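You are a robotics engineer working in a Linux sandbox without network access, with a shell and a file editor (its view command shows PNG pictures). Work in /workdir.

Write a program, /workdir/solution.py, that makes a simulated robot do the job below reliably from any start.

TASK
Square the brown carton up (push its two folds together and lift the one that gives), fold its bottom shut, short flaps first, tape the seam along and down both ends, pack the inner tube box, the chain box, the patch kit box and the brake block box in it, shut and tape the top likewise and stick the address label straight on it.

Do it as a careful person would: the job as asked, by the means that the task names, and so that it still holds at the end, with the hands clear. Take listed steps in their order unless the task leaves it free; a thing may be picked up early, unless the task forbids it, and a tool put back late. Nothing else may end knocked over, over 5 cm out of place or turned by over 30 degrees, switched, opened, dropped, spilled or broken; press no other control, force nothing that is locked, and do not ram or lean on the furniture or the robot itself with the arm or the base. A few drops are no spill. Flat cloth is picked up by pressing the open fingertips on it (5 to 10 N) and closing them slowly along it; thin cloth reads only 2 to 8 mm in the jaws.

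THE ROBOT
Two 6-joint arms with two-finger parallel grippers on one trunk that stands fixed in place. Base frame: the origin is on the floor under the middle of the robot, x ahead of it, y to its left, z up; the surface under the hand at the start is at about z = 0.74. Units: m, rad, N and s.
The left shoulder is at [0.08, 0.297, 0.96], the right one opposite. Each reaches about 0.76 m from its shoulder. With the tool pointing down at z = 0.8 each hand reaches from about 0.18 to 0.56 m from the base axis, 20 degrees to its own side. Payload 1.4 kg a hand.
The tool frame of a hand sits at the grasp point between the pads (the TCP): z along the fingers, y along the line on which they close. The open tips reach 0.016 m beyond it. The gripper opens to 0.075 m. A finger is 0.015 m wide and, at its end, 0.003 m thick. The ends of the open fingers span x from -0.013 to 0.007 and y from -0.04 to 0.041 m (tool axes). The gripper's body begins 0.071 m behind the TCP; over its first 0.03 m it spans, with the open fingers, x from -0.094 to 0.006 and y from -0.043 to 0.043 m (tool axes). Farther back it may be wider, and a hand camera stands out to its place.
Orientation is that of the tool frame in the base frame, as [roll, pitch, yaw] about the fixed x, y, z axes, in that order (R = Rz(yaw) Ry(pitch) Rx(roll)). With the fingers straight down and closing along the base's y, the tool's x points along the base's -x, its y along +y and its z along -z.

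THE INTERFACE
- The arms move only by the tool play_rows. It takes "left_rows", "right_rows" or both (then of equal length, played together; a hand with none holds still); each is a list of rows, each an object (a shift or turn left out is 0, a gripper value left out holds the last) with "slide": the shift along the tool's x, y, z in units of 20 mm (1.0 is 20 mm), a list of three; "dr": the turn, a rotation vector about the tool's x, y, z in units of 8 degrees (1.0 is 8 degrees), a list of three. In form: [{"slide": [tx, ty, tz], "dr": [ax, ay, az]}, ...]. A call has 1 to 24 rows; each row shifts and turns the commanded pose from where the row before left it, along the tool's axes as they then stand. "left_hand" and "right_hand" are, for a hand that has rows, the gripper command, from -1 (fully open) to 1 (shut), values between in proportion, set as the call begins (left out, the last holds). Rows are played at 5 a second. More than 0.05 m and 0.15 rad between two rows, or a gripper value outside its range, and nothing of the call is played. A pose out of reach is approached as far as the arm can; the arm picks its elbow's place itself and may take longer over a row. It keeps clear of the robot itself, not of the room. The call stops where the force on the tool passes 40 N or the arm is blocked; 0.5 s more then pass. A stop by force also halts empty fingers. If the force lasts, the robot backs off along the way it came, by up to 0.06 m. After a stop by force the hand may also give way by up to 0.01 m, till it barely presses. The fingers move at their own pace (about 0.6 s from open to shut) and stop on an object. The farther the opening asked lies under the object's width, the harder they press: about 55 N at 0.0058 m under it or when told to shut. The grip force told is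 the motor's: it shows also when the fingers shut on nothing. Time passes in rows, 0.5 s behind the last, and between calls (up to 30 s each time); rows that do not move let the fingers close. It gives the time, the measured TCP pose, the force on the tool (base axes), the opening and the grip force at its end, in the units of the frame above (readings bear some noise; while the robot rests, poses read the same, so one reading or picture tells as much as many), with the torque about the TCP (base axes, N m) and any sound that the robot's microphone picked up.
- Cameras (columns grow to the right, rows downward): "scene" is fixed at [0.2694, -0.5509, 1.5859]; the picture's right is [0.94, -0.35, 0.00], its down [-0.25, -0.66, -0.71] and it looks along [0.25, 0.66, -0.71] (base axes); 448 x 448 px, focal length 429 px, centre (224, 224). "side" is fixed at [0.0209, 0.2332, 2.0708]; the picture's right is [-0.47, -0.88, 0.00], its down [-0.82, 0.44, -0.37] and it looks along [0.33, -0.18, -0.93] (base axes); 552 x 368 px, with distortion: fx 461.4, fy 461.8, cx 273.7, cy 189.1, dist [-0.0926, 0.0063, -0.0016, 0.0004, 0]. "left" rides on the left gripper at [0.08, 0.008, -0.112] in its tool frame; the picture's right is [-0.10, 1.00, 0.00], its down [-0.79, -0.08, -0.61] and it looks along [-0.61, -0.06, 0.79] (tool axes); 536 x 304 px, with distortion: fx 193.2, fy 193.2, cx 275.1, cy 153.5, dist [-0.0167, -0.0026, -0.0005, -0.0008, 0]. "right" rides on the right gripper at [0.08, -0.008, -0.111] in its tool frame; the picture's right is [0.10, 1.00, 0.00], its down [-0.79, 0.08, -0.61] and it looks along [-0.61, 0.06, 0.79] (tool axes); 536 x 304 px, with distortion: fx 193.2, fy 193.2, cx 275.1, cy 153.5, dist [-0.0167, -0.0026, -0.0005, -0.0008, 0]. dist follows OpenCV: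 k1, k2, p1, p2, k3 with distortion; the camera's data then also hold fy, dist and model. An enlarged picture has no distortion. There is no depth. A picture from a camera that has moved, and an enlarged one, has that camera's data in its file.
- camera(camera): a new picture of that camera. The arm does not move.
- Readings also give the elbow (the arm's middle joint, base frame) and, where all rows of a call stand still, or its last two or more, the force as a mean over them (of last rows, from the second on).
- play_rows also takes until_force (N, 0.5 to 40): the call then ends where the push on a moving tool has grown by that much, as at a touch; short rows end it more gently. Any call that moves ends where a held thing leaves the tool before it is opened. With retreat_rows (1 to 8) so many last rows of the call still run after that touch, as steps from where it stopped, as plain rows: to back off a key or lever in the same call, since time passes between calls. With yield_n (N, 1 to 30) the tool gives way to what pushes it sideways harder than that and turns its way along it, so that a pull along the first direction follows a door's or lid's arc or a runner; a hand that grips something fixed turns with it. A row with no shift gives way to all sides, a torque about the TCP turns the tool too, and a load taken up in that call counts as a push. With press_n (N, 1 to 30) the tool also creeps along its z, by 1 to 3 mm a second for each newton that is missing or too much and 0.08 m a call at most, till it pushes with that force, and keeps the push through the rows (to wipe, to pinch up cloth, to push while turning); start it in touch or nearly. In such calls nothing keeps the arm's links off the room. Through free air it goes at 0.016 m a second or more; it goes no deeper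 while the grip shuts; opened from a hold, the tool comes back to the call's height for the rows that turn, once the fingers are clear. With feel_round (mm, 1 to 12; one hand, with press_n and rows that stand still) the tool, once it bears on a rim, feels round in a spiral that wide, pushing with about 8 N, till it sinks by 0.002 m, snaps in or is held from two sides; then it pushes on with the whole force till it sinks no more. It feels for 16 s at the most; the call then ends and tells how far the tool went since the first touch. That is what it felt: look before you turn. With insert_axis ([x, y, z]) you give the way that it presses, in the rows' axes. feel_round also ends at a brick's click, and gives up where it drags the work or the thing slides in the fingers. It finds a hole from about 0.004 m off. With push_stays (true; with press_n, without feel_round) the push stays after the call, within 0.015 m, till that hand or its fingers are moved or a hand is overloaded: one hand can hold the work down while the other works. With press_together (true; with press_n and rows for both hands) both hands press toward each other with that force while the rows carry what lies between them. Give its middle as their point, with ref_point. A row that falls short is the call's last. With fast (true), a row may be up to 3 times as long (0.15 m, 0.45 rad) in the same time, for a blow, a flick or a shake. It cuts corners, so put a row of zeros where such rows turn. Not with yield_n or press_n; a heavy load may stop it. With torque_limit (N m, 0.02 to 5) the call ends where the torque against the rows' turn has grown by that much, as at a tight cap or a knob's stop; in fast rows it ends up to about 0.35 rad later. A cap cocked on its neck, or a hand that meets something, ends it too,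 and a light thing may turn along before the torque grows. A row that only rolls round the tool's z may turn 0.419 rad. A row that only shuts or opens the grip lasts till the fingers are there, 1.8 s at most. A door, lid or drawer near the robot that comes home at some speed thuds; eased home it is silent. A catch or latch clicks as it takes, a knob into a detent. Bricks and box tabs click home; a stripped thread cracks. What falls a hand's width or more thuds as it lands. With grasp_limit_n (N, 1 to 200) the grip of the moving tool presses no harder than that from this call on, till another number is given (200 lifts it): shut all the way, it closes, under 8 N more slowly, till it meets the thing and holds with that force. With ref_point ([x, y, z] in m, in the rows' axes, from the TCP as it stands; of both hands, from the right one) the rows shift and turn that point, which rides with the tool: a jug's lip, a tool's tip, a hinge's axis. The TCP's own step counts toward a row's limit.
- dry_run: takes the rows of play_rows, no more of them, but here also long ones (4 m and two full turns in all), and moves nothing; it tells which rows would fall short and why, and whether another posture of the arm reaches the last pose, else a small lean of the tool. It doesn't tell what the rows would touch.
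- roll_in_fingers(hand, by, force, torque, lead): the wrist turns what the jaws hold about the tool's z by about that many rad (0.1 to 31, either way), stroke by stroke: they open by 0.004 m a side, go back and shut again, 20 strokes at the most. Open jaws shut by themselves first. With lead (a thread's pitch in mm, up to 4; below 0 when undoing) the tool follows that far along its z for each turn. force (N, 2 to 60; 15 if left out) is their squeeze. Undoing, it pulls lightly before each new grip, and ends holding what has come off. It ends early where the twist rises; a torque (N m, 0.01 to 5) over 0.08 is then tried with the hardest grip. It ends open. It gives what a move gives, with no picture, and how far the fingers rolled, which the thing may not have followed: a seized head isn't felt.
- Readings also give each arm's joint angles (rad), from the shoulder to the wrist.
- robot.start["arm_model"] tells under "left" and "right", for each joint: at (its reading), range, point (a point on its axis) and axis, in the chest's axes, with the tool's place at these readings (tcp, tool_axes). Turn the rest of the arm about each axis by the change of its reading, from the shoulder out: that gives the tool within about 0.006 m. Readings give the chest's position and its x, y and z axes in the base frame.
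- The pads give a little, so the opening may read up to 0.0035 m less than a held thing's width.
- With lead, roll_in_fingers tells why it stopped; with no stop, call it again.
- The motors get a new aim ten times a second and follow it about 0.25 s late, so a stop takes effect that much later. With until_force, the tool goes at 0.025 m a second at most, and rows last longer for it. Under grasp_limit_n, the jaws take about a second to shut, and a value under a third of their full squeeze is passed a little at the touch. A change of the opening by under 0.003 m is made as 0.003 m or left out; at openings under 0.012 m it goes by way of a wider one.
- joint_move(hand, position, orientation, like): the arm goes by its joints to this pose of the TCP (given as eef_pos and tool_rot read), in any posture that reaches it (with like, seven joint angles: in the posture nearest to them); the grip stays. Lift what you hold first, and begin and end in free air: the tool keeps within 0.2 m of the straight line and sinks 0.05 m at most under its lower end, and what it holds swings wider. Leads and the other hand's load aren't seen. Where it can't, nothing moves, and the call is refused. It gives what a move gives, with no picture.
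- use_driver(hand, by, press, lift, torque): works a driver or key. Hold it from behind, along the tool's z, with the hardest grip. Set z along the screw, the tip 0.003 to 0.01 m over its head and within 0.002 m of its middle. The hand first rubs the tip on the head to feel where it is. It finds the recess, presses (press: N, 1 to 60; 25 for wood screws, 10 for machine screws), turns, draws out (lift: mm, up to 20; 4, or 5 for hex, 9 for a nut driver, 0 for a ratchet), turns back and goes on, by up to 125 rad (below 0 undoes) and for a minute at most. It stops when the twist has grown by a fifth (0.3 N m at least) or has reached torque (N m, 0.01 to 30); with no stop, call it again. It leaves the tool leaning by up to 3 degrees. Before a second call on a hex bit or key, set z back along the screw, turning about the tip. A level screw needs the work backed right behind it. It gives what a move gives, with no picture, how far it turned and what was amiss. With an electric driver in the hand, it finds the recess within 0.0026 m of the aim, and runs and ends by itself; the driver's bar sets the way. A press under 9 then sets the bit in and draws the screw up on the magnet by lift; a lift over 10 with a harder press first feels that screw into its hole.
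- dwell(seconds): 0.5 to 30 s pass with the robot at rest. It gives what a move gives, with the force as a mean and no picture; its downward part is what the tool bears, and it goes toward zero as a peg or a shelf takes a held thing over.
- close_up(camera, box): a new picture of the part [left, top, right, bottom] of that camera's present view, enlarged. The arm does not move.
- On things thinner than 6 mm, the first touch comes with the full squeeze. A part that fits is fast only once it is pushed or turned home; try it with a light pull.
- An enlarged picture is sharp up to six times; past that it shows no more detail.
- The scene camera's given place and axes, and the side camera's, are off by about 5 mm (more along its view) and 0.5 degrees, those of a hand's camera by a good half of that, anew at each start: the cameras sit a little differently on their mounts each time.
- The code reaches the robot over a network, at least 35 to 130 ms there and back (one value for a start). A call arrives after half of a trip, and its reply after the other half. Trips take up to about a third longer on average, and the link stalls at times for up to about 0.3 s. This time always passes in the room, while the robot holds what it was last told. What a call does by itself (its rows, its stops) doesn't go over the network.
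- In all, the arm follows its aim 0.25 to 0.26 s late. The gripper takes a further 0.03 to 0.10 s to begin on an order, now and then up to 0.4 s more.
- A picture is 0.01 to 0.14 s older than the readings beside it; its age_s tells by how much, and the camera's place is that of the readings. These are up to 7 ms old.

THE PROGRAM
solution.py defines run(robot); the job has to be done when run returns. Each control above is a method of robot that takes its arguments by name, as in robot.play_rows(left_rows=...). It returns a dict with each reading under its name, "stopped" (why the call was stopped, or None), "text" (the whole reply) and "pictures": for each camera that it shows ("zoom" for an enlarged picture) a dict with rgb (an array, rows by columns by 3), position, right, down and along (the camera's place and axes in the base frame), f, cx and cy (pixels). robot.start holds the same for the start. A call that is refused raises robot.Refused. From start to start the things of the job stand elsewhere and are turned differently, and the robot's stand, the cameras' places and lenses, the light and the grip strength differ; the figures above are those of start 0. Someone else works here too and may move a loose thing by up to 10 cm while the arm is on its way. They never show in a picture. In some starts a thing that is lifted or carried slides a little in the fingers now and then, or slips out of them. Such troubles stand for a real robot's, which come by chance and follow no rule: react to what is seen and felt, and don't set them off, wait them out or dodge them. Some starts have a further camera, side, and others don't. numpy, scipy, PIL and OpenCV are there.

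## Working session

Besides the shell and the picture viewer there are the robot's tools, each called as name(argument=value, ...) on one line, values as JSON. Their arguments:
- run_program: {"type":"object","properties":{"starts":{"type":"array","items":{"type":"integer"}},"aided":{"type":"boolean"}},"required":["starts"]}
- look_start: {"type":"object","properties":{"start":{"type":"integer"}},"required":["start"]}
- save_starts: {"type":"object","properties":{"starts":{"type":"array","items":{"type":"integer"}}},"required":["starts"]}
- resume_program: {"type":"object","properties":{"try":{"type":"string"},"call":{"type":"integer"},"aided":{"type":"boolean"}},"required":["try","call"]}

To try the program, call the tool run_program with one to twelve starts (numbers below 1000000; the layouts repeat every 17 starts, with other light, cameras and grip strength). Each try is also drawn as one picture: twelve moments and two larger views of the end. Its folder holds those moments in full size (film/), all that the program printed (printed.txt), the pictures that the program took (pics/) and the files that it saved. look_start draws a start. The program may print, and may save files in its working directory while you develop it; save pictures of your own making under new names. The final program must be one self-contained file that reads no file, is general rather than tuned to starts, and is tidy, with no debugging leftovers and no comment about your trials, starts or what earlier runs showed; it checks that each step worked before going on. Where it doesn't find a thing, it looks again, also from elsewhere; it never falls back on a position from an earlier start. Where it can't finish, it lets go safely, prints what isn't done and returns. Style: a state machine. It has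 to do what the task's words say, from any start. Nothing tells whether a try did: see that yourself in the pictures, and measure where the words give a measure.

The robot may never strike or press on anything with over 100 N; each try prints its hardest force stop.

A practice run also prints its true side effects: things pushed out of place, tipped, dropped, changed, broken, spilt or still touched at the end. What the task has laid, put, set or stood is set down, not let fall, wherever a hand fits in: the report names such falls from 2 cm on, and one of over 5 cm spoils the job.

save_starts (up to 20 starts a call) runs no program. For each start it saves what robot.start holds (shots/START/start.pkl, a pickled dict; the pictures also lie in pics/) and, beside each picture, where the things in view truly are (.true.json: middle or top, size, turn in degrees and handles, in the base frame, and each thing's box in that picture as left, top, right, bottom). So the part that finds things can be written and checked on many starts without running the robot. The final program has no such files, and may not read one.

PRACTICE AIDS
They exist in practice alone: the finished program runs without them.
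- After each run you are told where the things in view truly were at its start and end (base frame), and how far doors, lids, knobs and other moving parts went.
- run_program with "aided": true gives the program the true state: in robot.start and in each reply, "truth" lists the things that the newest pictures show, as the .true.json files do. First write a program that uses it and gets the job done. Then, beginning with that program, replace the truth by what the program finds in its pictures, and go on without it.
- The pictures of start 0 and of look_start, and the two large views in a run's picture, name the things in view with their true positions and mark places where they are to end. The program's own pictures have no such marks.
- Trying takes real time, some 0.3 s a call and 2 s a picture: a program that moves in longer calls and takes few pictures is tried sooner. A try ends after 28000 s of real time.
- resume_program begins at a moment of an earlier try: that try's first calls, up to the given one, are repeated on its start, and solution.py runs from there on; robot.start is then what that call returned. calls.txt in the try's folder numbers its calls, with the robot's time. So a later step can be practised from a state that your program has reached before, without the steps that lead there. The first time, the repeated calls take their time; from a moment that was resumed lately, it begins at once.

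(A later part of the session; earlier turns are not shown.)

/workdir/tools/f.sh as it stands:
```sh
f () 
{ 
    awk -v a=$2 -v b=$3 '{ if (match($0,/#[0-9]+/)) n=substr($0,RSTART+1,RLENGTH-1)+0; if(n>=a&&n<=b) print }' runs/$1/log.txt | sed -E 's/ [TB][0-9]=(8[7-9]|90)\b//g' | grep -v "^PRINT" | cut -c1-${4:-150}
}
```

```bash
cd /workdir; source tools/f.sh; f 134_start152 60 110 200; ls runs/134_start152; cat exp/lab.py | head -60
```

```text
#68 take_in brake block box [0.647 0.356 0.755] -108 | off 624 slrl 2.35/0.11 2s -9 -8 +0 yaw-0.6 <<<<13
#68 take_in brake block box [0.647 0.357 0.755] -108 | off 1 slrl 3.69/0.26 2s -9 -7 +0 yaw-0.6 <<<<12
#68 take_in label [0.678 0.208 0.815] -8 | off 43 slrl 5.31/0.36 2s -9 -7 +0 yaw-0.8 <<<<12
=== #68 lay_gun_ready t=123 cpu=43 
#77 take_gun gun [ 0.505 -0.374  0.769] 16 | off 3 slr 4.01/0.10 0s -9 -1 +0 yaw-0.1 <<<<9
#88 held gun slid [-2. -1. -2.] [-0.1 24.8 -0.5] -8 +1 +31 yaw-0.1 tilt-0.0 | -17 -4 +62 yaw-0.0 tilt+24.6 |
TROUBLE no posture serves to put the gun down #88 ['lay_gun_ready:2387', 'move_gun:2381', 'put_down:2319', 'best_of:649']
put_down right 7578 of 2: 0:joints[-22  77  29  88 -19 -57]
=== #88 take_stock t=172 cpu=46 
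#98 held gun slid [-14.   0. -12.] [ 0.1 16.3 -0.6] +2 +4 +43 yaw+0.3 tilt-9.6 | -16 -2 +55 yaw-0.0 tilt+6.5 |
TROUBLE no posture serves to put the gun down #98 ['take_stock:2200', 'let_go:2353', 'put_down:2319', 'best_of:649']
cost right 7579 of 2: 0:[ 0.51 -0.17  0.75] sph47/61 -4mm; 0:[ 0.43 -0.21  0.75] sph39/61 -10mm; 0:[ 0.44 -0.23  0.74] sph44/61 -6mm
cost right 7579 of 2: 0:[ 0.51 -0.17  0.75] sph48/61 -12mm; 0:[ 0.52 -0.2   0.74] sph48/61 -11mm; 0:[ 0.43 -0.21  0.75] sph39/61 -10mm; 0:[ 0.44 -0.23  0.74] sph44/61 -5mm
=== #98 take_stock t=181 cpu=47 
TROUBLE no posture serves to put the gun down #100 ['take_stock:2200', 'let_go:2353', 'free_place:1211', 'best_of:649']
cost right 7579 of 2: 1:joints[-20  60  65  92 -21 -32]
cost right 7578 of 2: 1:joints[-15  57  70  91 -18 -27]
=== #100 take_stock t=185 cpu=48 
TROUBLE no posture serves to put the gun down #102 ['take_stock:2200', 'let_go:2353', 'free_place:1211', 'best_of:649']
cost right 7579 of 2: 1:joints[-20  60  65  92 -21 -32]
cost right 7578 of 2: 1:joints[-15  57  70  91 -18 -27]
=== #102 take_stock t=187 cpu=48 
TROUBLE no posture serves to put the gun down #104 ['take_stock:2200', 'let_go:2353', 'free_place:1211', 'best_of:649']
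cost right 7579 of 2: 1:joints[-20  60  65  92 -21 -32]
cost right 7578 of 2: 1:joints[-15  57  70  91 -18 -27]
=== #104 take_stock t=190 cpu=48 
TROUBLE no posture serves to put the gun down #106 ['take_stock:2200', 'let_go:2353', 'free_place:1211', 'best_of:649']
cost right 7579 of 2: 1:joints[-20  60  65  92 -21 -32]
cost right 7578 of 2: 1:joints[-15  57  70  91 -18 -27]
=== #106 take_stock t=192 cpu=48 
TROUBLE no posture serves to put the gun down #108 ['take_stock:2200', 'let_go:2353', 'free_place:1211', 'best_of:649']
cost right 7579 of 2: 1:joints[-20  60  65  92 -21 -32]
cost right 7578 of 2: 1:joints[-15  57  70  91 -18 -27]
=== #108 take_stock t=195 cpu=48 
TROUBLE no posture serves to put the gun down #110 ['take_stock:2200', 'let_go:2353', 'free_place:1211', 'best_of:649']
cost right 7579 of 2: 1:joints[-20  60  65  92 -21 -32]
cost right 7578 of 2: 1:joints[-15  57  70  91 -18 -27]
=== end #110
calls.txt
film
film.png
finds.pkl
kept
kept_film
log.txt
pics
printed.txt
solution.py
state100.pkl
state102.pkl
state104.pkl
state106.pkl
state108.pkl
state110.pkl
state68.pkl
state88.pkl
state98.pkl
exec(open('/workdir/exp/replay.py').read())
mock_eyes(); MOCK=True
def world_of(n):
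    os.environ['LAY']=str(n); r=Rb(); r.start=pickle.load(open('/workdir/shots/%d/start.pkl'%(n%17),'rb')); H=Hands(r); W=World(); E=Eyes.__new__(Eyes); E.hands,E.world=H,W; H.travel=lambda *a:0; E.survey(); return H,W
def standing(W,x=.395,y=-.08,u=86,shut=True):
    c=Carton(ZERO,np.eye(3),90,{(s,e):90*(e<0 or shut) for s in range(4) for e in(1,-1)}).resting().at(vec(x,y),u); W.things['carton']=c; return c
exec(open('/workdir/exp/why.py').read()); log=print
def job_at(path):
    d=load_state('/workdir/runs/'+path); J=Job.__new__(Job); J.__dict__.update(d['J']); J.hands,J.world=d['H'],d['W']; J.left,J.right=J.hands.arms; J.held={getattr(J,a):h for a,h in J.held.items()}; return J
```

```bash
cd /workdir; ls runs/134_start152/kept | tail -22; sed -n 76,112p runs/134_start152/calls.txt | cut -c1-160; cat runs/134_start152/printed.txt | tail -20 | cut -c1-200; cat tools/pics.py; sed -n 1,140p src/55_eyes.py
```

```text
087_scene.json
087_scene.png
095_zoom.json
095_zoom.png
096_left.json
096_left.png
097_right.json
097_right.png
108_right.json
108_right.png
109_zoom.json
109_zoom.png
110_right.json
110_right.png
117_right.json
117_right.png
119_zoom.json
119_zoom.png
120_left.json
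120_left.png
121_right.json
121_right.png
76 161.2 s camera
77 161.3 s camera
78 163.5 s play_rows
79 164.3 s play_rows
80 165.1 s play_rows
81 165.9 s play_rows
82 167.7 s play_rows
83 168.9 s play_rows
84 171.5 s play_rows
85 172.3 s joint_move
86 172.4 s camera
87 172.7 s close_up
88 172.8 s camera
89 174.9 s play_rows
90 176.1 s play_rows
91 176.9 s play_rows
92 177.7 s joint_move
93 180.5 s play_rows
94 181.3 s joint_move
95 181.4 s camera
96 181.6 s close_up
97 181.7 s camera
98 181.8 s camera
99 184.2 s play_rows
100 185.0 s play_rows
101 186.6 s play_rows
102 187.4 s play_rows
103 188.9 s play_rows
104 189.8 s play_rows
105 191.4 s play_rows
106 192.2 s play_rows
107 193.8 s play_rows
108 194.6 s play_rows
109 196.2 s play_rows
110 197.0 s play_rows
lay_gun_ready: no posture serves to put the gun down
take_stock: no posture serves to put the gun down
take_stock: no posture serves to put the gun down
take_stock: no posture serves to put the gun down
take_stock: no posture serves to put the gun down
take_stock: no posture serves to put the gun down
take_stock: no posture serves to put the gun down
take_stock: no posture serves to put the gun down
"tools/pics.py RUN cols scale n n n: the pictures of these calls"
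import sys,glob,os
run=glob.glob('/workdir/runs/%s*'%sys.argv[1])[0]; d='/kept/' if os.path.exists(run+'/kept') else '/pics/'
F=sorted((f for f in glob.glob(run+d+'*.png') if '/000_' not in f),key=lambda f:int(os.path.basename(f).split('_')[0])); N=[int(l.split()[0]) for l in open(run+'/calls.txt') if 'camera' in l or 'close_up' in l]
D=dict(zip(N[::-1],F[::-1])); os.system('python3 /workdir/tools/mont.py /workdir/view/a.png %s %s '%tuple(sys.argv[2:4])+' '.join(D[int(n)] for n in sys.argv[4:] if int(n) in D))
# ---------------------------------------------------------------- finding things

def alone(block):
    return [block]


def gun_reds(gun):
    """The gun's handle, and its hub as a twelve-sided disc."""
    hub = [Block(ROLL + 0.025 * UP, turn(UP, angle), vec(0.0345, 0.0092, 0.0002)) for angle in range(0, 180, 30)]
    return [moved(part, ORIGIN, gun) for part in hub + [Block(HANDLE, LEVEL, HANDLE_HALF - vec(0.002, 0.0005, 0.001))]]


def box_look(**colours):
    return Look(alone, evidence(white=0, plaster=0, dark=0, **colours), printed=True)


LOOKS = {'carton': Look(Carton.blocks,
                        evidence(card=1, tape=1, dark=0, white=0, red=0, orange=0, yellow=0, green=0, blue=0), True),
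         'gun': Look(gun_reds, evidence(red=1, dark=0, white=0, tape=0, orange=0)),
         'sign': Look(alone, evidence(white=1, dark=0, plaster=0, card=0, tape=0)),
         'feeder': Look(alone, evidence(dark=1, white=0)),
         'label': Look(alone, evidence(white=1, plaster=0, dark=-0.5)),
         'table': Look(alone, evidence(**{**dict.fromkeys(PALETTE, 0), 'wood': 1, 'plaster': -1, 'white': -1})),
         'inner tube box': box_look(blue=1),
         'chain box': box_look(yellow=1, tape=0, card=-0.3),
         'patch kit box': box_look(green=1),
         'brake block box': box_look(orange=1, tape=0.8, red=0, card=0)}

# How freely a thing shifts (m) and turns (degrees) in a fit, and how far it is sought.
ON_TABLE = vec(0.02, 0.02, 0, 0, 0, 8)
GUN_IN_HAND, BOX_IN_HAND = vec(0.005, 0.002, 0.005, 1, 5, 2), vec(0.004, 0.002, 0.004, 0.5, 1, 0.5)
NEARBY, TUMBLED, ANYWHERE = vec(0.13, 0.13, 50), vec(0.13, 0.13, 180), vec(0.3, 0.58, 180)
WORKSPACE = vec(0.42, -0.05, TABLE)
SLIP = 0.014        # by how much a hold may seem to change although nothing has slid
TAPE_GAIN = 0.12    # how much warmer in colour tape is than card, at least
# The spots on the end walls and the seam where tape is looked for, in the lid's frame, and which way each faces.
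TAPE_SPOTS = np.array([(along, 0, 0.002) for along in np.linspace(-0.103, 0.103, 21)]
                      + [(side * 0.115, 0, -depth) for side in (-1, 1) for depth in (0.01, 0.02, 0.03, 0.04)])
TAPE_FACES = np.array([UP if z > 0 else np.sign(x) * AHEAD for x, _, z in TAPE_SPOTS])
HALVES = {'feeder': FEEDER_HALF, 'gun': GUN_HALF, **{name: slot.half for name, slot in SLOTS.items()}}


class Sighting(namedtuple('Sighting', 'thing support doubt')):
    """A pose of a thing, and how much of the pictures speaks for it and against it, in whole views of it."""

    def worth(self):
        return self.support - 2 * self.doubt

    def trusted(self, least=0.25, share=0.6):
        return self.support > least and self.doubt < share * self.support


def nudged(thing, x):
    """A thing shifted and turned by six numbers; for the carton, nine more bend its corner and its flaps."""
    centre, axes = thing.centre + x[:3], rotation(x[3:6] * DEG) @ thing.axes
    if isinstance(thing, Block):
        return thing._replace(centre=centre, axes=axes)
    corner, *bends = np.r_[x[6:], np.zeros(9)]
    carton = thing.changed(centre, axes, thing.corner + corner)
    return (carton if carton.upper_end() else carton.resting()).changed(
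        flaps={key: min(angle + bend, 90 if key[0] in LONG_SIDES else 130)
               for (key, angle), bend in zip(thing.flaps.items(), bends)})


def scan(look, guess, pictures, reach):
    """The pose, within a reach of the guess, at which a thing and the pixels of its colour overlap best."""
    def rate(moves):
        places = guess.centre + moves[:, None] * vec(1, 1, 0) + points @ turn(UP, -moves[:, 2])
        seen = (picture.evidence_at(places) for picture in pictures)
        votes = sum(np.where(part > 0, part, strictness * part).mean(1) for part in seen)
        if look.printed:    # other things share the colours of the boxes
            return votes
        return votes + sum(2 * picture.explained(blocks, guess.centre, moves) for picture in pictures)

    random = np.random.default_rng(0)
    blocks = look.parts(guess)
    areas = vec(*map(face_area, blocks))
    points = np.array([blocks[i].centre - guess.centre
                       + blocks[i].axes @ (blocks[i].half * np.sin(random.uniform(-1.3, 1.3, 3)))
                       for i in random.choice(len(blocks), 90, p=areas / areas.sum())])
    moves = random.uniform(-1, 1, (6000, 3)) * reach
    for strictness, step in ((0, 1), (0.5, 0.6), (1, 0.3), (2, 0.15), (2, 0)):
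        votes = np.concatenate([rate(batch) for batch in moves.reshape(-1, 400, 3)])
        moves = np.repeat(moves[np.argsort(-votes)[:30]], 40, 0)
        moves += random.normal(0, step, moves.shape) * np.minimum(reach, (0.012, 0.012, 15))
    return nudged(guess, vec(*moves[0, :2], 0, 0, 0, moves[0, 2]))


def appraise(look, thing, pictures, point):
    """Weigh a pose by the colours within it; since glare washes these out, a clear outline counts as one more view."""
    parts = look.parts(thing)
    support, doubt = sum(picture.agreement(parts, point) for picture in pictures) / max(map(face_area, parts))
    outlined = not look.creased and any(picture.match(parts, 0.003, False).share > 0.75 for picture in pictures)
    return Sighting(thing, support + outlined, doubt)


def locate(look, guesses, pictures, others, spread, reach):
    """The best sighting of a thing in some pictures: near one of the guesses, or else within reach of them."""
    def refined(guess):
        reaches = (0.022, 0.012, 0.007, 0.004) if look.creased else (0.012, 0.008, 0.005, 0.003)
        x = fit(lambda x: look.parts(nudged(guess, x)), spread, pictures, reaches, look.creased)
        return appraise(look, nudged(guess, x), pictures, guesses[0].centre)

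    for picture in pictures:
        picture.attend(look, others)
    near = max(map(refined, guesses), key=Sighting.worth)
    if near.support > 0.5 and near.doubt < 0.02 * near.support:
        return near
    far = max((refined(scan(look, guess, pictures, reach)) for guess in guesses), key=Sighting.worth)
    return far if far.worth() > near.worth() + 2 * far.doubt * near.trusted() else near


def flat_carton_in(pictures):
    flat = Carton(WORKSPACE, axes_from(AHEAD, LEFT), 2).resting()
    return locate(LOOKS['carton'], [flat], pictures, TRUNK, ON_TABLE, vec(0.25, 0.35, 60)).thing


def play_of(carton):
    """How far the carton's pose, corner and flaps are likely to be from what is expected."""
    if carton.corner < 45:
        return np.r_[ON_TABLE, 6, np.full(8, 0.5)]
    covered = {end: min(carton.flaps[side, end] for side in LONG_SIDES) > 80 for end in (TOP, BOTTOM)}
    return np.r_[ON_TABLE, 1 if max(carton.flaps.values()) > 80 else 6,
                 [0 if covered[end] and side in SHORT_SIDES or carton.wall(side).axes[2, 0] < -0.95
                  else 12 if end == carton.upper_end() else 4 for side, end in carton.flaps]]


def locate_carton(guesses, pictures, others, reach):
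    look, spread = LOOKS['carton'], play_of(guesses[0])
    sighting = locate(look, guesses, pictures, others, spread, reach)
    if sighting.doubt > 0.1 * sighting.support and guesses[0].is_loose() and guesses[0].corner > 45:
        askew = [nudged(guesses[0], np.r_[np.zeros(6), change]) for change in (-30, 25)]
        sighting = max(sighting, locate(look, askew, pictures, others, spread, reach), key=Sighting.worth)
    if sighting.thing.is_shut(58):
        # Tape and print pass for the edge of a raised flap, so only the outline can tell that a flap is up.
        shut = appraise(look, sighting.thing.bent(range(4), 90), pictures, guesses[0].centre)
        if shut.worth() > sighting.worth() - 0.02 * len(pictures) * guesses[0].is_shut():
            return shut
    return sighting
```

```bash
cd /workdir; sed -n 140,402p src/55_eyes.py; python3 tools/pics.py 134_start152 3 1 77 86 87 88 95 96 98
```

```text
def with_flaps_found(carton, pictures):
    """The standing carton with each upper flap at the angle that the pictures favour, whatever was expected."""
    def merit(bent):
        seen, (flap,) = appraise(LOOKS['carton'], bent, pictures, carton.centre), bent.upper_flaps([side])
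        return 60 * (seen.support - seen.doubt) + sum(picture.sharpness(flap, bent.blocks()) for picture in pictures)

    for side in LONG_SIDES + SHORT_SIDES:
        if side in LONG_SIDES or not carton.is_shut(45):
            carton = max((carton.bent([side], angle) for angle in range(-10, 91, 5)), key=merit)
    return carton


def slid(hold, x):
    return hold._replace(point=hold.point + hold.axes @ x[:3], axes=hold.axes @ rotation(x[3:] * DEG))


def slip_between(a, b):
    return apart(Block(*a[:3]), Block(*b[:3]))


def pose_held(arm, hold, thing):
    return moved(ORIGIN._replace(half=thing.half), Block(*hold[:3]), Block(*arm.measured(hold.at)[:3]))


def locate_held(arm, name, holds, thing, pictures, others):
    """The hold that fits some pictures best, near the first of the given ones or else near one of the others."""
    def parts(hold):
        return LOOKS[name].parts(pose_held(arm, hold, thing))

    def refined(hold):
        found = slid(hold, fit(lambda x: parts(slid(hold, x)), spread, pictures, (0.012, 0.008, 0.005, 0.003), False))
        return Sighting(found, *sum(picture.agreement(parts(found), centre) for picture in pictures))

    spread, centre = GUN_IN_HAND if name == 'gun' else BOX_IN_HAND, pose_held(arm, holds[0], thing).centre
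    for picture in pictures:
        picture.attend(LOOKS[name], others)
    near, *slipped = map(refined, holds)
    return max([near._replace(support=1.05 * near.support)] + slipped, key=Sighting.worth).thing


class Eyes:
    """Takes the pictures, and keeps the world up to date with them."""

    def __init__(self, hands, world):
        self.hands, self.world = hands, world
        data = hands.robot.start['pictures']
        self.cameras = {None: Camera('scene', data['scene']),
                        **{arm: Camera(arm.name, data[arm.name], arm) for arm in hands.arms}}
        self.first = {arm: Picture(camera, data[camera.name], hands) for arm, camera in self.cameras.items()}
        self.learn_tints(self.first.values())
        self.surveyed = False

    def learn_tints(self, pictures):
        for camera in self.cameras.values():
            camera.tint = tint_of(np.vstack([picture.colours[::4, ::4].reshape(-1, 3)
                                             for picture in pictures if picture.camera is camera]))
        for picture in pictures:
            picture.shares = None

    def shoot(self, arm=None):
        camera = self.cameras[arm]
        return Picture(camera, self.hands.robot.camera(camera=camera.name)['pictures'][camera.name], self.hands)

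    def close_up(self, point, radius):
        """An enlarged picture by the scene camera of what lies round a point."""
        whole = self.first[None]
        pixel, depth = whole.project(point)
        half = min(radius * whole.focal[0] / depth, whole.size.min() / 2)
        pixel = np.clip(pixel, half, whole.size - half)
        reply = self.hands.robot.close_up(camera='scene', box=np.r_[pixel - half, pixel + half].astype(int).tolist())
        return Picture(self.cameras[None], reply['pictures']['zoom'], self.hands)

    def viewpoints(self, arm, point, blocks, count, direction=-UP):
        """Aims from which a hand's camera looks at a point, as unlike each other as can be."""
        lens = self.cameras[arm].mount
        index, across, distance = grid(np.arange(len(ATTITUDES)), (-0.45, 0, 0.45), (0.25, 0.33))
        sight = unit(np.outer(across, AHEAD) + vec(0, -0.3, 1)) @ lens.axes.T
        aims = Aim(point, ATTITUDES[index], lens.centre + distance[:, None] * sight)
        aims = pick(aims, dot(aims.axes, sight[:, None]) @ unit(direction) > 0.72)
        blocks = [block._replace(margin=block.margin + 0.01) for block in blocks]
        q, cost = posture_costs(arm, Stage(aims, blocks, 0, self.hands.spheres_of_other(arm)))
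        cost += np.maximum(0.27 - arm.chain(q).position[:, 0], 0) * 50
        q, chosen = q[cost < min(cost.min() + 0.5, TIGHT)], [arm.solve(arm.aim)]
        for _ in range(min(count, len(q))):
            chosen.append(q[np.argmax(np.min([norm((q - other) * LEVERS) for other in chosen], 0))])
        for i in range(1, len(chosen)):
            chosen[i:] = sorted(chosen[i:], key=lambda other: np.abs(other - chosen[i - 1]).max())
        return [arm.aim_of(q) for q in chosen[1:]]

    def shoot_from(self, arm, aim, blocks):
        """A picture by a hand's camera from an aim, or from as near to it as the arm gets."""
        with suppress(Trouble):
            self.hands.travel(arm, aim, blocks)
        return self.shoot(arm)

    def calibrate(self, carton, pictures):
        """Find how the arms and cameras are off, from pictures of a carton that lay still; give its pose."""
        def model(x):
            for arm, part in zip(self.hands.arms, x[6:24].reshape(2, 9)):
                taught = arm.joints(vec(0.35, 0.2 * arm.side, 0.85), DOWN)
                arm.offset = part[:6]
                arm.shift = part[6:] + arm.chain(taught).position - arm.chain(taught + arm.offset).position
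            for camera, part in zip(self.cameras.values(), x[24:].reshape(3, 6)):
                camera.error = part
            for picture in pictures:
                picture.place()
            return nudged(carton, x[:6]).blocks()

        arm_spread = np.r_[vec(0.8, 0.6, 0.7, 3, 2, 3) * DEG, 0.004, 0.004, 0.004]
        scene_spread = np.r_[0.006, 0.006, 0.01, [0.5 * DEG] * 3]
        hand_spread = np.r_[0.003, 0.003, 0.006, [0.3 * DEG] * 3]
        spread = np.r_[ON_TABLE, arm_spread, arm_spread, scene_spread, hand_spread, hand_spread]
        x = fit(model, spread, pictures, (0.06, 0.045, 0.03, 0.02, 0.012, 0.007, 0.004, 0.003), False)
        model(x)
        for arm in self.hands.arms:
            arm.aim = arm.aim_of(arm.true_joints(arm.wanted - arm.trim))
        return nudged(carton, x[:6])

    def survey(self):
        """Look at the flat carton from many sides, to learn both where things are and how the arms are off."""
        pictures = list(self.first.values())
        for arm in self.hands.arms:
            self.hands.travel(arm, arm.raised(),
                              [block for block in UNSEEN if clearance(*arm.spheres(arm.read), [block]) > 0])
        self.take_in(pictures + self.look_round((2 * flat_carton_in(pictures).centre + WORKSPACE) / 3, UNSEEN, 8))

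    def take_in(self, pictures):
        """Calibrate, and find everything; twice over, since things hide each other."""
        things = self.world.things
        self.learn_tints(pictures)
        things['carton'] = self.calibrate(flat_carton_in(pictures), pictures)
        middle = self.find_table(pictures)
        sign = Block(vec(self.world.table_edge + 0.52, things['carton'].centre[1], TABLE + 0.131),
                     turn(LEFT, 35), SIGN_HALF)
        things['sign'] = self.sight('sign', [sign], pictures, vec(0.07, 0.2, 20)).thing
        for name, half in HALVES.items():
            things[name] = self.sight(name, [Block(middle + half[2] * UP, LEVEL, half)], pictures, ANYWHERE).thing
        for name in ('carton', *HALVES):
            self.seek(name, [things[name]], pictures)
        feeder = things['feeder'].centre
        label = self.seek('label', [Block(vec(*feeder[:2], LABEL_HEIGHT), LEVEL, LABEL_HALF)], pictures,
                          vec(0.05, 0.05, 180))
        if (feeder - label.centre) @ label.axes[:, 0] < 0:
            things['label'] = label._replace(axes=turn(UP, 180) @ label.axes)
        self.surveyed = True

    def find_table(self, pictures):
        """Find the table's front edge and the walls at its ends, in a map of where wood shows; give its middle."""
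        xs, ys = np.arange(-0.1, 1.2, 0.005), np.arange(-1.1, 0.9, 0.005)
        points = np.stack(np.broadcast_arrays(xs[:, None], ys, TABLE), -1)
        for picture in pictures:
            picture.attend(LOOKS['table'], self.world.carton.blocks() + TRUNK)
        seen = np.array([picture.evidence_at(points) for picture in pictures])
        wood = seen.sum(0) / (np.abs(seen).sum(0) + 1)
        sums = cv2.matchTemplate(np.float32(wood), np.ones(np.rint(TABLE_SIZE / 0.005).astype(int), np.float32),
                                 cv2.TM_CCORR)
        front, right = np.unravel_index(sums.argmax(), sums.shape)
        self.world.table_edge = xs[front]
        self.world.walls = [Block(vec(0, ys[right] + beyond, 1), LEVEL, vec(1.5, 0.1, 1), margin)
                            for beyond, margin in ((-0.1, 0), (TABLE_SIZE[1] + 0.1, 0.04))]
        return vec(*(vec(xs[front], ys[right]) + TABLE_SIZE / 2), TABLE)

    def look_round(self, point, blocks, count):
        """Pictures of what lies round a point, from several places by each hand that is free; it ends raised."""
        hands, pictures = self.hands, []
        hands.travel(hands.right, hands.right.raised(), blocks)
        for arm in [arm for arm in hands.arms if not arm.aim.force.any()]:
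            for i, aim in enumerate(self.viewpoints(arm, point, blocks, count)):
                pictures += [self.shoot_from(arm, aim, blocks)] + [self.close_up(point, 0.3) for _ in range(i % 4 == 0)]
            hands.travel(arm, arm.raised(), blocks)
        return pictures + [self.shoot()]

    def glance(self, point, radius):
        """Pictures of what lies round a point, by the cameras that have it in view from where they are."""
        pictures = [self.close_up(point, radius)]
        for arm in self.hands.arms:
            lens = moved(self.cameras[arm].mount, ORIGIN, Block(*arm.measured()[:3]))
            x, y, z = (point - lens.centre) @ lens.axes
            if max(abs(x) - 1.4 * z, abs(y) - 0.8 * z) < radius / 3:
                pictures.append(self.shoot(arm))
        return pictures

    def sight(self, name, guesses, pictures, reach=NEARBY):
        others = self.world.screens(name, *['carton'] * (name == 'label'))
        if name == 'carton':
            return locate_carton(guesses, pictures, others, reach)
        return locate(LOOKS[name], guesses, pictures, others, ON_TABLE, reach)

    def find(self, name, *expected):
        """Find a thing near where it is expected or was last seen, without moving; a surprise takes more proof."""
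        guesses = expected or [self.world.things[name]]
        sighting = self.sight(name, guesses,
                              self.glance(guesses[0].centre, 0.28 if name in ('carton', 'gun') else 0.17))
        surprise = min(apart(guess, sighting.thing) for guess in guesses)
        if not sighting.trusted(0.25 if surprise > 0.008 else 0.08,
                                0.15 if surprise > 0.03 and name == 'carton' else 0.6):
            raise Trouble(f'the {name} is not to be seen')
        self.world.things[name] = sighting.thing
        return sighting.thing

    def confirm(self, expected, within=0.025):
        """Find the carton after work that should have left it in its place."""
        carton = self.find('carton', expected)
        if apart(carton, expected) > within:
            raise Trouble('the carton did not stay in its place')
        return carton

    def find_held(self, arm, name, hold, thing):
        """A hold as the pictures show it; of the gun, the hand's own camera tells best, unless it has slipped far."""
        holds, others = [hold], self.world.screens()
        if name == 'gun':
            holds = [slid(hold, vec(0, 0, 0, 0, angle, 0)) for angle in (0, -26, -13, 13, 26)]
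            found = locate_held(arm, name, holds, thing, [self.shoot(arm)], others)
            if slip_between(hold, found) < SLIP:
                return found
            holds = [shifted(hold, along * AHEAD) for along in (0, 0.02, -0.02, -0.04, -0.06) for hold in holds]
        return locate_held(arm, name, holds, thing,
                           self.glance(pose_held(arm, hold, thing).centre, 2 * thing.half[0]), others)

    def tape_gains(self, picture):
        """By how much the spots that are to be taped are warmer in colour than the card beside them."""
        lid = self.world.carton.lid()
        points = lid.centre + (TAPE_SPOTS[:, None] + np.outer((-0.05, -0.008, 0.008, 0.05), LEFT)) @ lid.axes.T
        facing = dot(unit(picture.pose.centre - points), (TAPE_FACES @ lid.axes.T)[:, None])
        picture.attend(LOOKS['carton'], self.world.screens('carton'))
        pixels, depth = picture.project(points)
        warmth = picture.sample(picture.colours[..., 0], pixels) - picture.camera.tint[0]
        warmth = np.where(picture.shows(pixels, depth) & (facing > 0.25), np.maximum(warmth, -0.15), np.nan)
        return np.nan_to_num(warmth[:, 1:3].min(1) - np.fmax(warmth[:, 0], warmth[:, 3]))

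    def tape_shows(self):
        """At which spots tape is to be seen; the hands look where need be, clear of flaps that may have risen."""
        hands, carton = self.hands, self.world.carton
        blocks = self.world.everything() + sprung_back(carton).blocks()
        shows = self.tape_gains(self.close_up(carton.centre, 0.2)) > TAPE_GAIN
        for arm in hands.arms:
            out = arm.side * carton.along()
            for aim in self.viewpoints(arm, carton.lid().centre + LENGTH / 2 * out, blocks, 3, -out - 0.8 * UP):
                if not shows.all():
                    shows |= self.tape_gains(self.shoot_from(arm, aim, blocks)) > TAPE_GAIN
            hands.travel(arm, arm.raised(), blocks)
        return shows

    def seek(self, name, guesses, pictures, reach=NEARBY):
        """Find a thing in these pictures; failing that, look from above where it was, then all over the table."""
        sighting = self.sight(name, guesses, pictures, reach)
        for point in (guesses[0].centre, WORKSPACE + 0.3 * LEFT, WORKSPACE - 0.3 * LEFT):
            if not sighting.trusted():
                pictures = self.look_round(point, self.world.everything(), 2)
                sighting = self.sight(name, [nudged(guess, np.r_[(point - guess.centre)[:2], np.zeros(4)])
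                                             for guess in guesses],
                                      pictures, reach + vec(0.12, 0.12, 0))
        if name == 'carton' and sighting.thing.upper_end() and not sighting.thing.is_shut():
            sighting = self.sight(name, [with_flaps_found(sighting.thing, pictures)], pictures)
        if not sighting.trusted():
            raise Trouble(f'the {name} is nowhere to be found')
        self.world.things[name] = sighting.thing
        return sighting.thing
```

View /workdir/view/a.png

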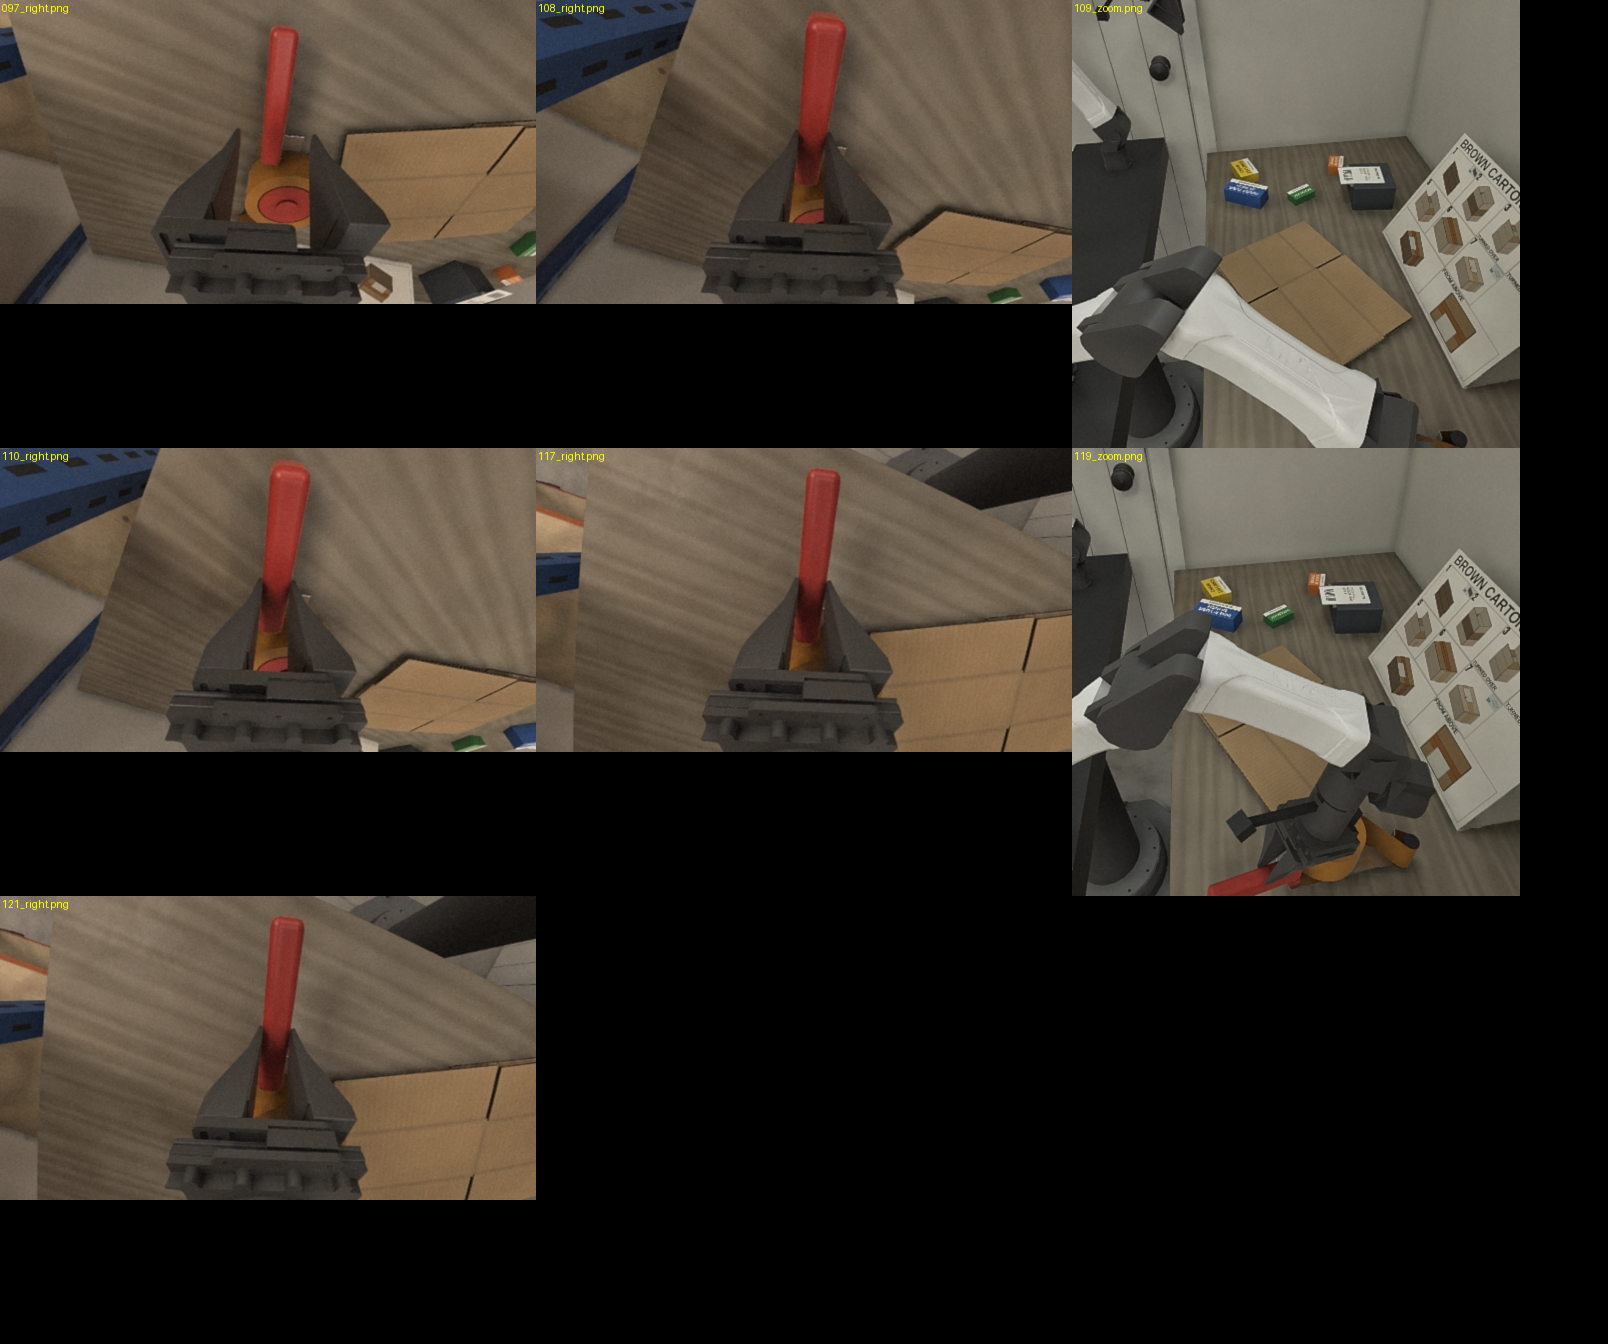

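```bash
cd /workdir; source tools/f.sh; f 134_start165 120 260 190; echo; f 134_start166 120 240 190
```

```text
#121 squeeze_folds carton 0.396 -0.158 0.746 u101 z0.00 th2  | off 1 slr 6.88/0.07 0s -7 -1 +1 yaw-0.9 th+1  <<<<8
   felt 17.9
#146 squeeze_folds carton 0.391 -0.145 0.763 u98 z0.00 th14  | off 18 slr 6.18/0.12 1s -5 +0 +8 yaw-1.1 th-6  <<<<12
#152 squeeze_folds carton 0.393 -0.136 0.783 u99 z0.00 th30  | off 6 slr 6.54/0.07 0s -6 -0 +0 yaw-0.6 th+0  
=== #152 square_up t=247 cpu=51 
#161 square_up carton 0.393 -0.136 0.783 u99 z-0.00 th30  | off 2 slr 6.31/0.06 0s -7 +1 -0 yaw-0.6 th-0  
   #166 stopped in row 12 (right hand): the force on the tool passed its limit at 45 N (the readings are from after the stop); the commanded pose is now the measured one []
TROUBLE a move was cut short: stopped in row 12 (right hand): the force on the tool passed its limit at 45 N (the readings are from after the stop); the commanded pose is now the measured on
l [0.351 0.184 0.921] err [0 0 0] dq [ 0.   0.  -0.   0.1 -0.   0. ] F [-0.   0.3  0.2] w 0.0000
r [ 0.396 -0.106  0.88 ] err [0 0 0] dq [ 0.1  0.1  0.1  0.  -0.1 -0. ] F [-0.4  0.5 -1.5] w 0.0399
=== #168 take_stock t=274 cpu=54 
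   #186 stopped in row 8 (right hand): the force on the tool passed its limit at 70 N (the readings are from after the stop); the commanded pose is now the measured one []
   #187 REFUSED it found no way there; nothing moved ['shoot_from', 'travel', 'move', 'hold_still', 'command'] {'hand': 'right', 'position': [0.37440000000000007, -0.10469999999999999, 0.959
   #190 stopped in row 10 (right hand): the force on the tool passed its limit at 44 N (the readings are from after the stop); the commanded pose is now the measured one []
#197 take_stock carton 0.383 -0.152 0.819 u87 z0.00 th69 B1=13 B2=-2 | off 54 lslr 23.27/1.13 6s -1 +24 +4 yaw+4.1 th+14 B1-13 B2+3 <<<<30
#197 take_stock gun [ 0.348 -0.507  0.769] 21 | off 1 lslr 8.39/0.31 1s  
#197 take_stock inner tube box [0.356 0.199 0.761] -143 | off 14 lslr 1.73/0.03 0s -0 +10 +0 yaw+2.0 <<<<13
#197 take_stock chain box [0.272 0.34  0.755] -77 | off 12 lslr 1.70/0.18 0s +6 +12 +0 yaw+0.2 <<<<14
#197 take_stock patch kit box [0.408 0.373 0.752] -89 | off 5 lslr 1.99/0.02 0s +1 +7 +0 yaw-0.4 
#197 take_stock brake block box [0.55  0.13  0.755] -95 | off 4 lslr 1.77/0.21 0s -6 -0 +0 yaw-0.2 
=== #197 stand_up t=328 cpu=62 
#208 carry carton 0.384 -0.150 0.819 u91 z-0.00 th71 B1=13 | off 25 slr 6.77/0.06 1s -4 +1 -0 yaw-1.6 th+0 B1-12 <<<<12
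#215 carry carton 0.384 -0.150 0.819 u91 z-0.00 th71 T1=2 B1=13 | off 3 slr 7.16/0.11 0s -6 +1 -1 yaw-0.8 th-0 B1-4 
#222 carry carton 0.400 -0.092 0.871 u91 z-1.00 th72 B1=13 | off 4 slr 7.51/0.07 0s -4 +1 -1 yaw-0.4 th-0 B3+3 
=== #222 true_up t=383 cpu=74 
#235 true_up carton 0.400 -0.092 0.871 u91 z-1.00 th72 T1=3 B1=13 | off 3 sl 3.49/0.06 0s -4 -1 -1 yaw-0.9 th-1 B0-4 B3+3 
#244 true_up carton 0.404 -0.092 0.871 u87 z-1.00 th90 T1=3 B1=13 | off 6 slr 3.66/0.06 0s -4 +0 -1 yaw-0.4 th+0 B0-3 B3+3 
=== #244 fold_short_flaps t=426 cpu=85 
#254 fold_short_flaps carton 0.404 -0.092 0.871 u87 z-1.00 th90 T1=3 B1=13 | off 3 slr 7.18/0.07 0s -6 -2 -1 yaw-0.2 th+1 B2+4 B3+4 
#258 fold_short_flaps carton 0.404 -0.094 0.871 u88 z-1.00 th89 B0=2 T1=3 B1=13 B2=2 | off 8 slr 6.77/0.12 0s -9 -6 -1 yaw-1.0 th-0 T2+5 B2+3 B3+6 <<<<12
   #259 stopped in row 12 (left hand): the force on the tool passed its limit at 48 N (the readings are from after the stop); the commanded pose is now the measured one []

#120 slide_flat carton 0.382 -0.148 0.746 u96 z-0.00 th2  | off 4 slr 9.36/0.05 0s -2 -0 +1 yaw-0.0 th+1  
#131 squeeze_folds carton 0.382 -0.148 0.746 u96 z-0.00 th2  | off 2 slr 6.69/0.16 1s -2 -1 +0 yaw-0.1 th+0  
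   felt 16.4
#153 squeeze_folds carton 0.380 -0.136 0.765 u93 z0.00 th15  | off 24 slr 6.10/0.21 3s -9 -3 +10 yaw+1.9 th-4  <<<<17
#159 squeeze_folds carton 0.381 -0.127 0.784 u94 z-0.00 th30  | off 7 slr 6.19/0.16 1s -3 -1 +0 yaw+0.1 th+0  
=== #159 square_up t=251 cpu=54 
#169 square_up carton 0.381 -0.127 0.784 u94 z0.00 th30  | off 2 slr 6.47/0.05 0s -2 -2 -0 yaw-0.4 th-0  
   #174 stopped in row 12 (right hand): the force on the tool passed its limit at 42 N (the readings are from after the stop); the commanded pose is now the measured one []
TROUBLE a move was cut short: stopped in row 12 (right hand): the force on the tool passed its limit at 42 N (the readings are from after the stop); the commanded pose is now the measured on
l [0.327 0.186 0.92 ] err [0 0 0] dq [ 0. -0. -0.  0.  0.  0.] F [-0.   0.1  0.1] w 0.0000
r [ 0.346 -0.106  0.873] err [0 0 0] dq [ 0.1  0.2 -0.   0.  -0.  -0. ] F [-0.4  0.8 -2. ] w 0.0400
=== #176 take_stock t=278 cpu=56 
   #194 stopped in row 8 (right hand): the force on the tool passed its limit at 45 N (the readings are from after the stop); the commanded pose is now the measured one []
#205 take_stock carton 0.336 -0.118 0.811 u110 z-0.00 th57  | off 48 lslr 24.78/1.54 6s +43 +14 +13 yaw-16.6 th+35  <<<<72
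#205 take_stock gun [ 0.338 -0.539  0.769] 25 | off 8 lslr 2.88/0.04 0s  
#205 take_stock inner tube box [0.251 0.174 0.761] 7 | off 4 lslr 1.57/0.01 0s -1 +2 +0 yaw+1.3 
#205 take_stock chain box [0.249 0.268 0.755] 4 | off 2 lslr 0.33/0.07 0s -2 +2 +0 yaw-0.1 
#205 take_stock patch kit box [0.438 0.36  0.752] 24 | off 28 lslr 1.25/0.02 0s -1 +4 +0 yaw+13.9 <<<<25
#205 take_stock brake block box [0.346 0.262 0.755] -91 | off 5 lslr 0.07/0.00 0s -4 +1 +0 yaw-1.2 
#228 take_stock brake block box [0.348 0.262 0.755] -91 | off 3 lslr 4.91/0.19 1s -1 +1 +0 yaw-1.3 
=== #228 stand_up t=390 cpu=66 
#239 carry carton 0.330 -0.104 0.814 u107 z0.00 th61  | off 73 slr 6.81/0.06 3s +2 +0 -0 yaw-0.3 th+0  
TROUBLE no posture serves to turn the carton #239 ['stand_up:2569', 'carry:2516', 'approach:2265', 'plan:2513', 'best_of:649']
pinch_plan right 8219 of 8: 0:[ 0.31 -0.07  0.96] sph4/50 -13mm; 3:arm* sph0/50 -6mm; 4:arm* sph0/50 -6mm; 5:[ 0.38 -0.19  0.87] sph6/50 -3mm; 5:[ 0.38 -0.15  0.92] sph6/50 -4mm; 5:arm* sph1
squeeze_plan left 6717 of 16: 0:joints[-75  46 154 -87  56  26]; 0:[0.7  0.   0.64] sph37/50 -6mm; 0:[0.02 0.   0.82] sph35/50 -37mm; 0:[0.02 0.   0.88] sph42/50 -60mm; 0:trunk* sph42/50 -65
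=== #239 take_stock t=417 cpu=81 
```

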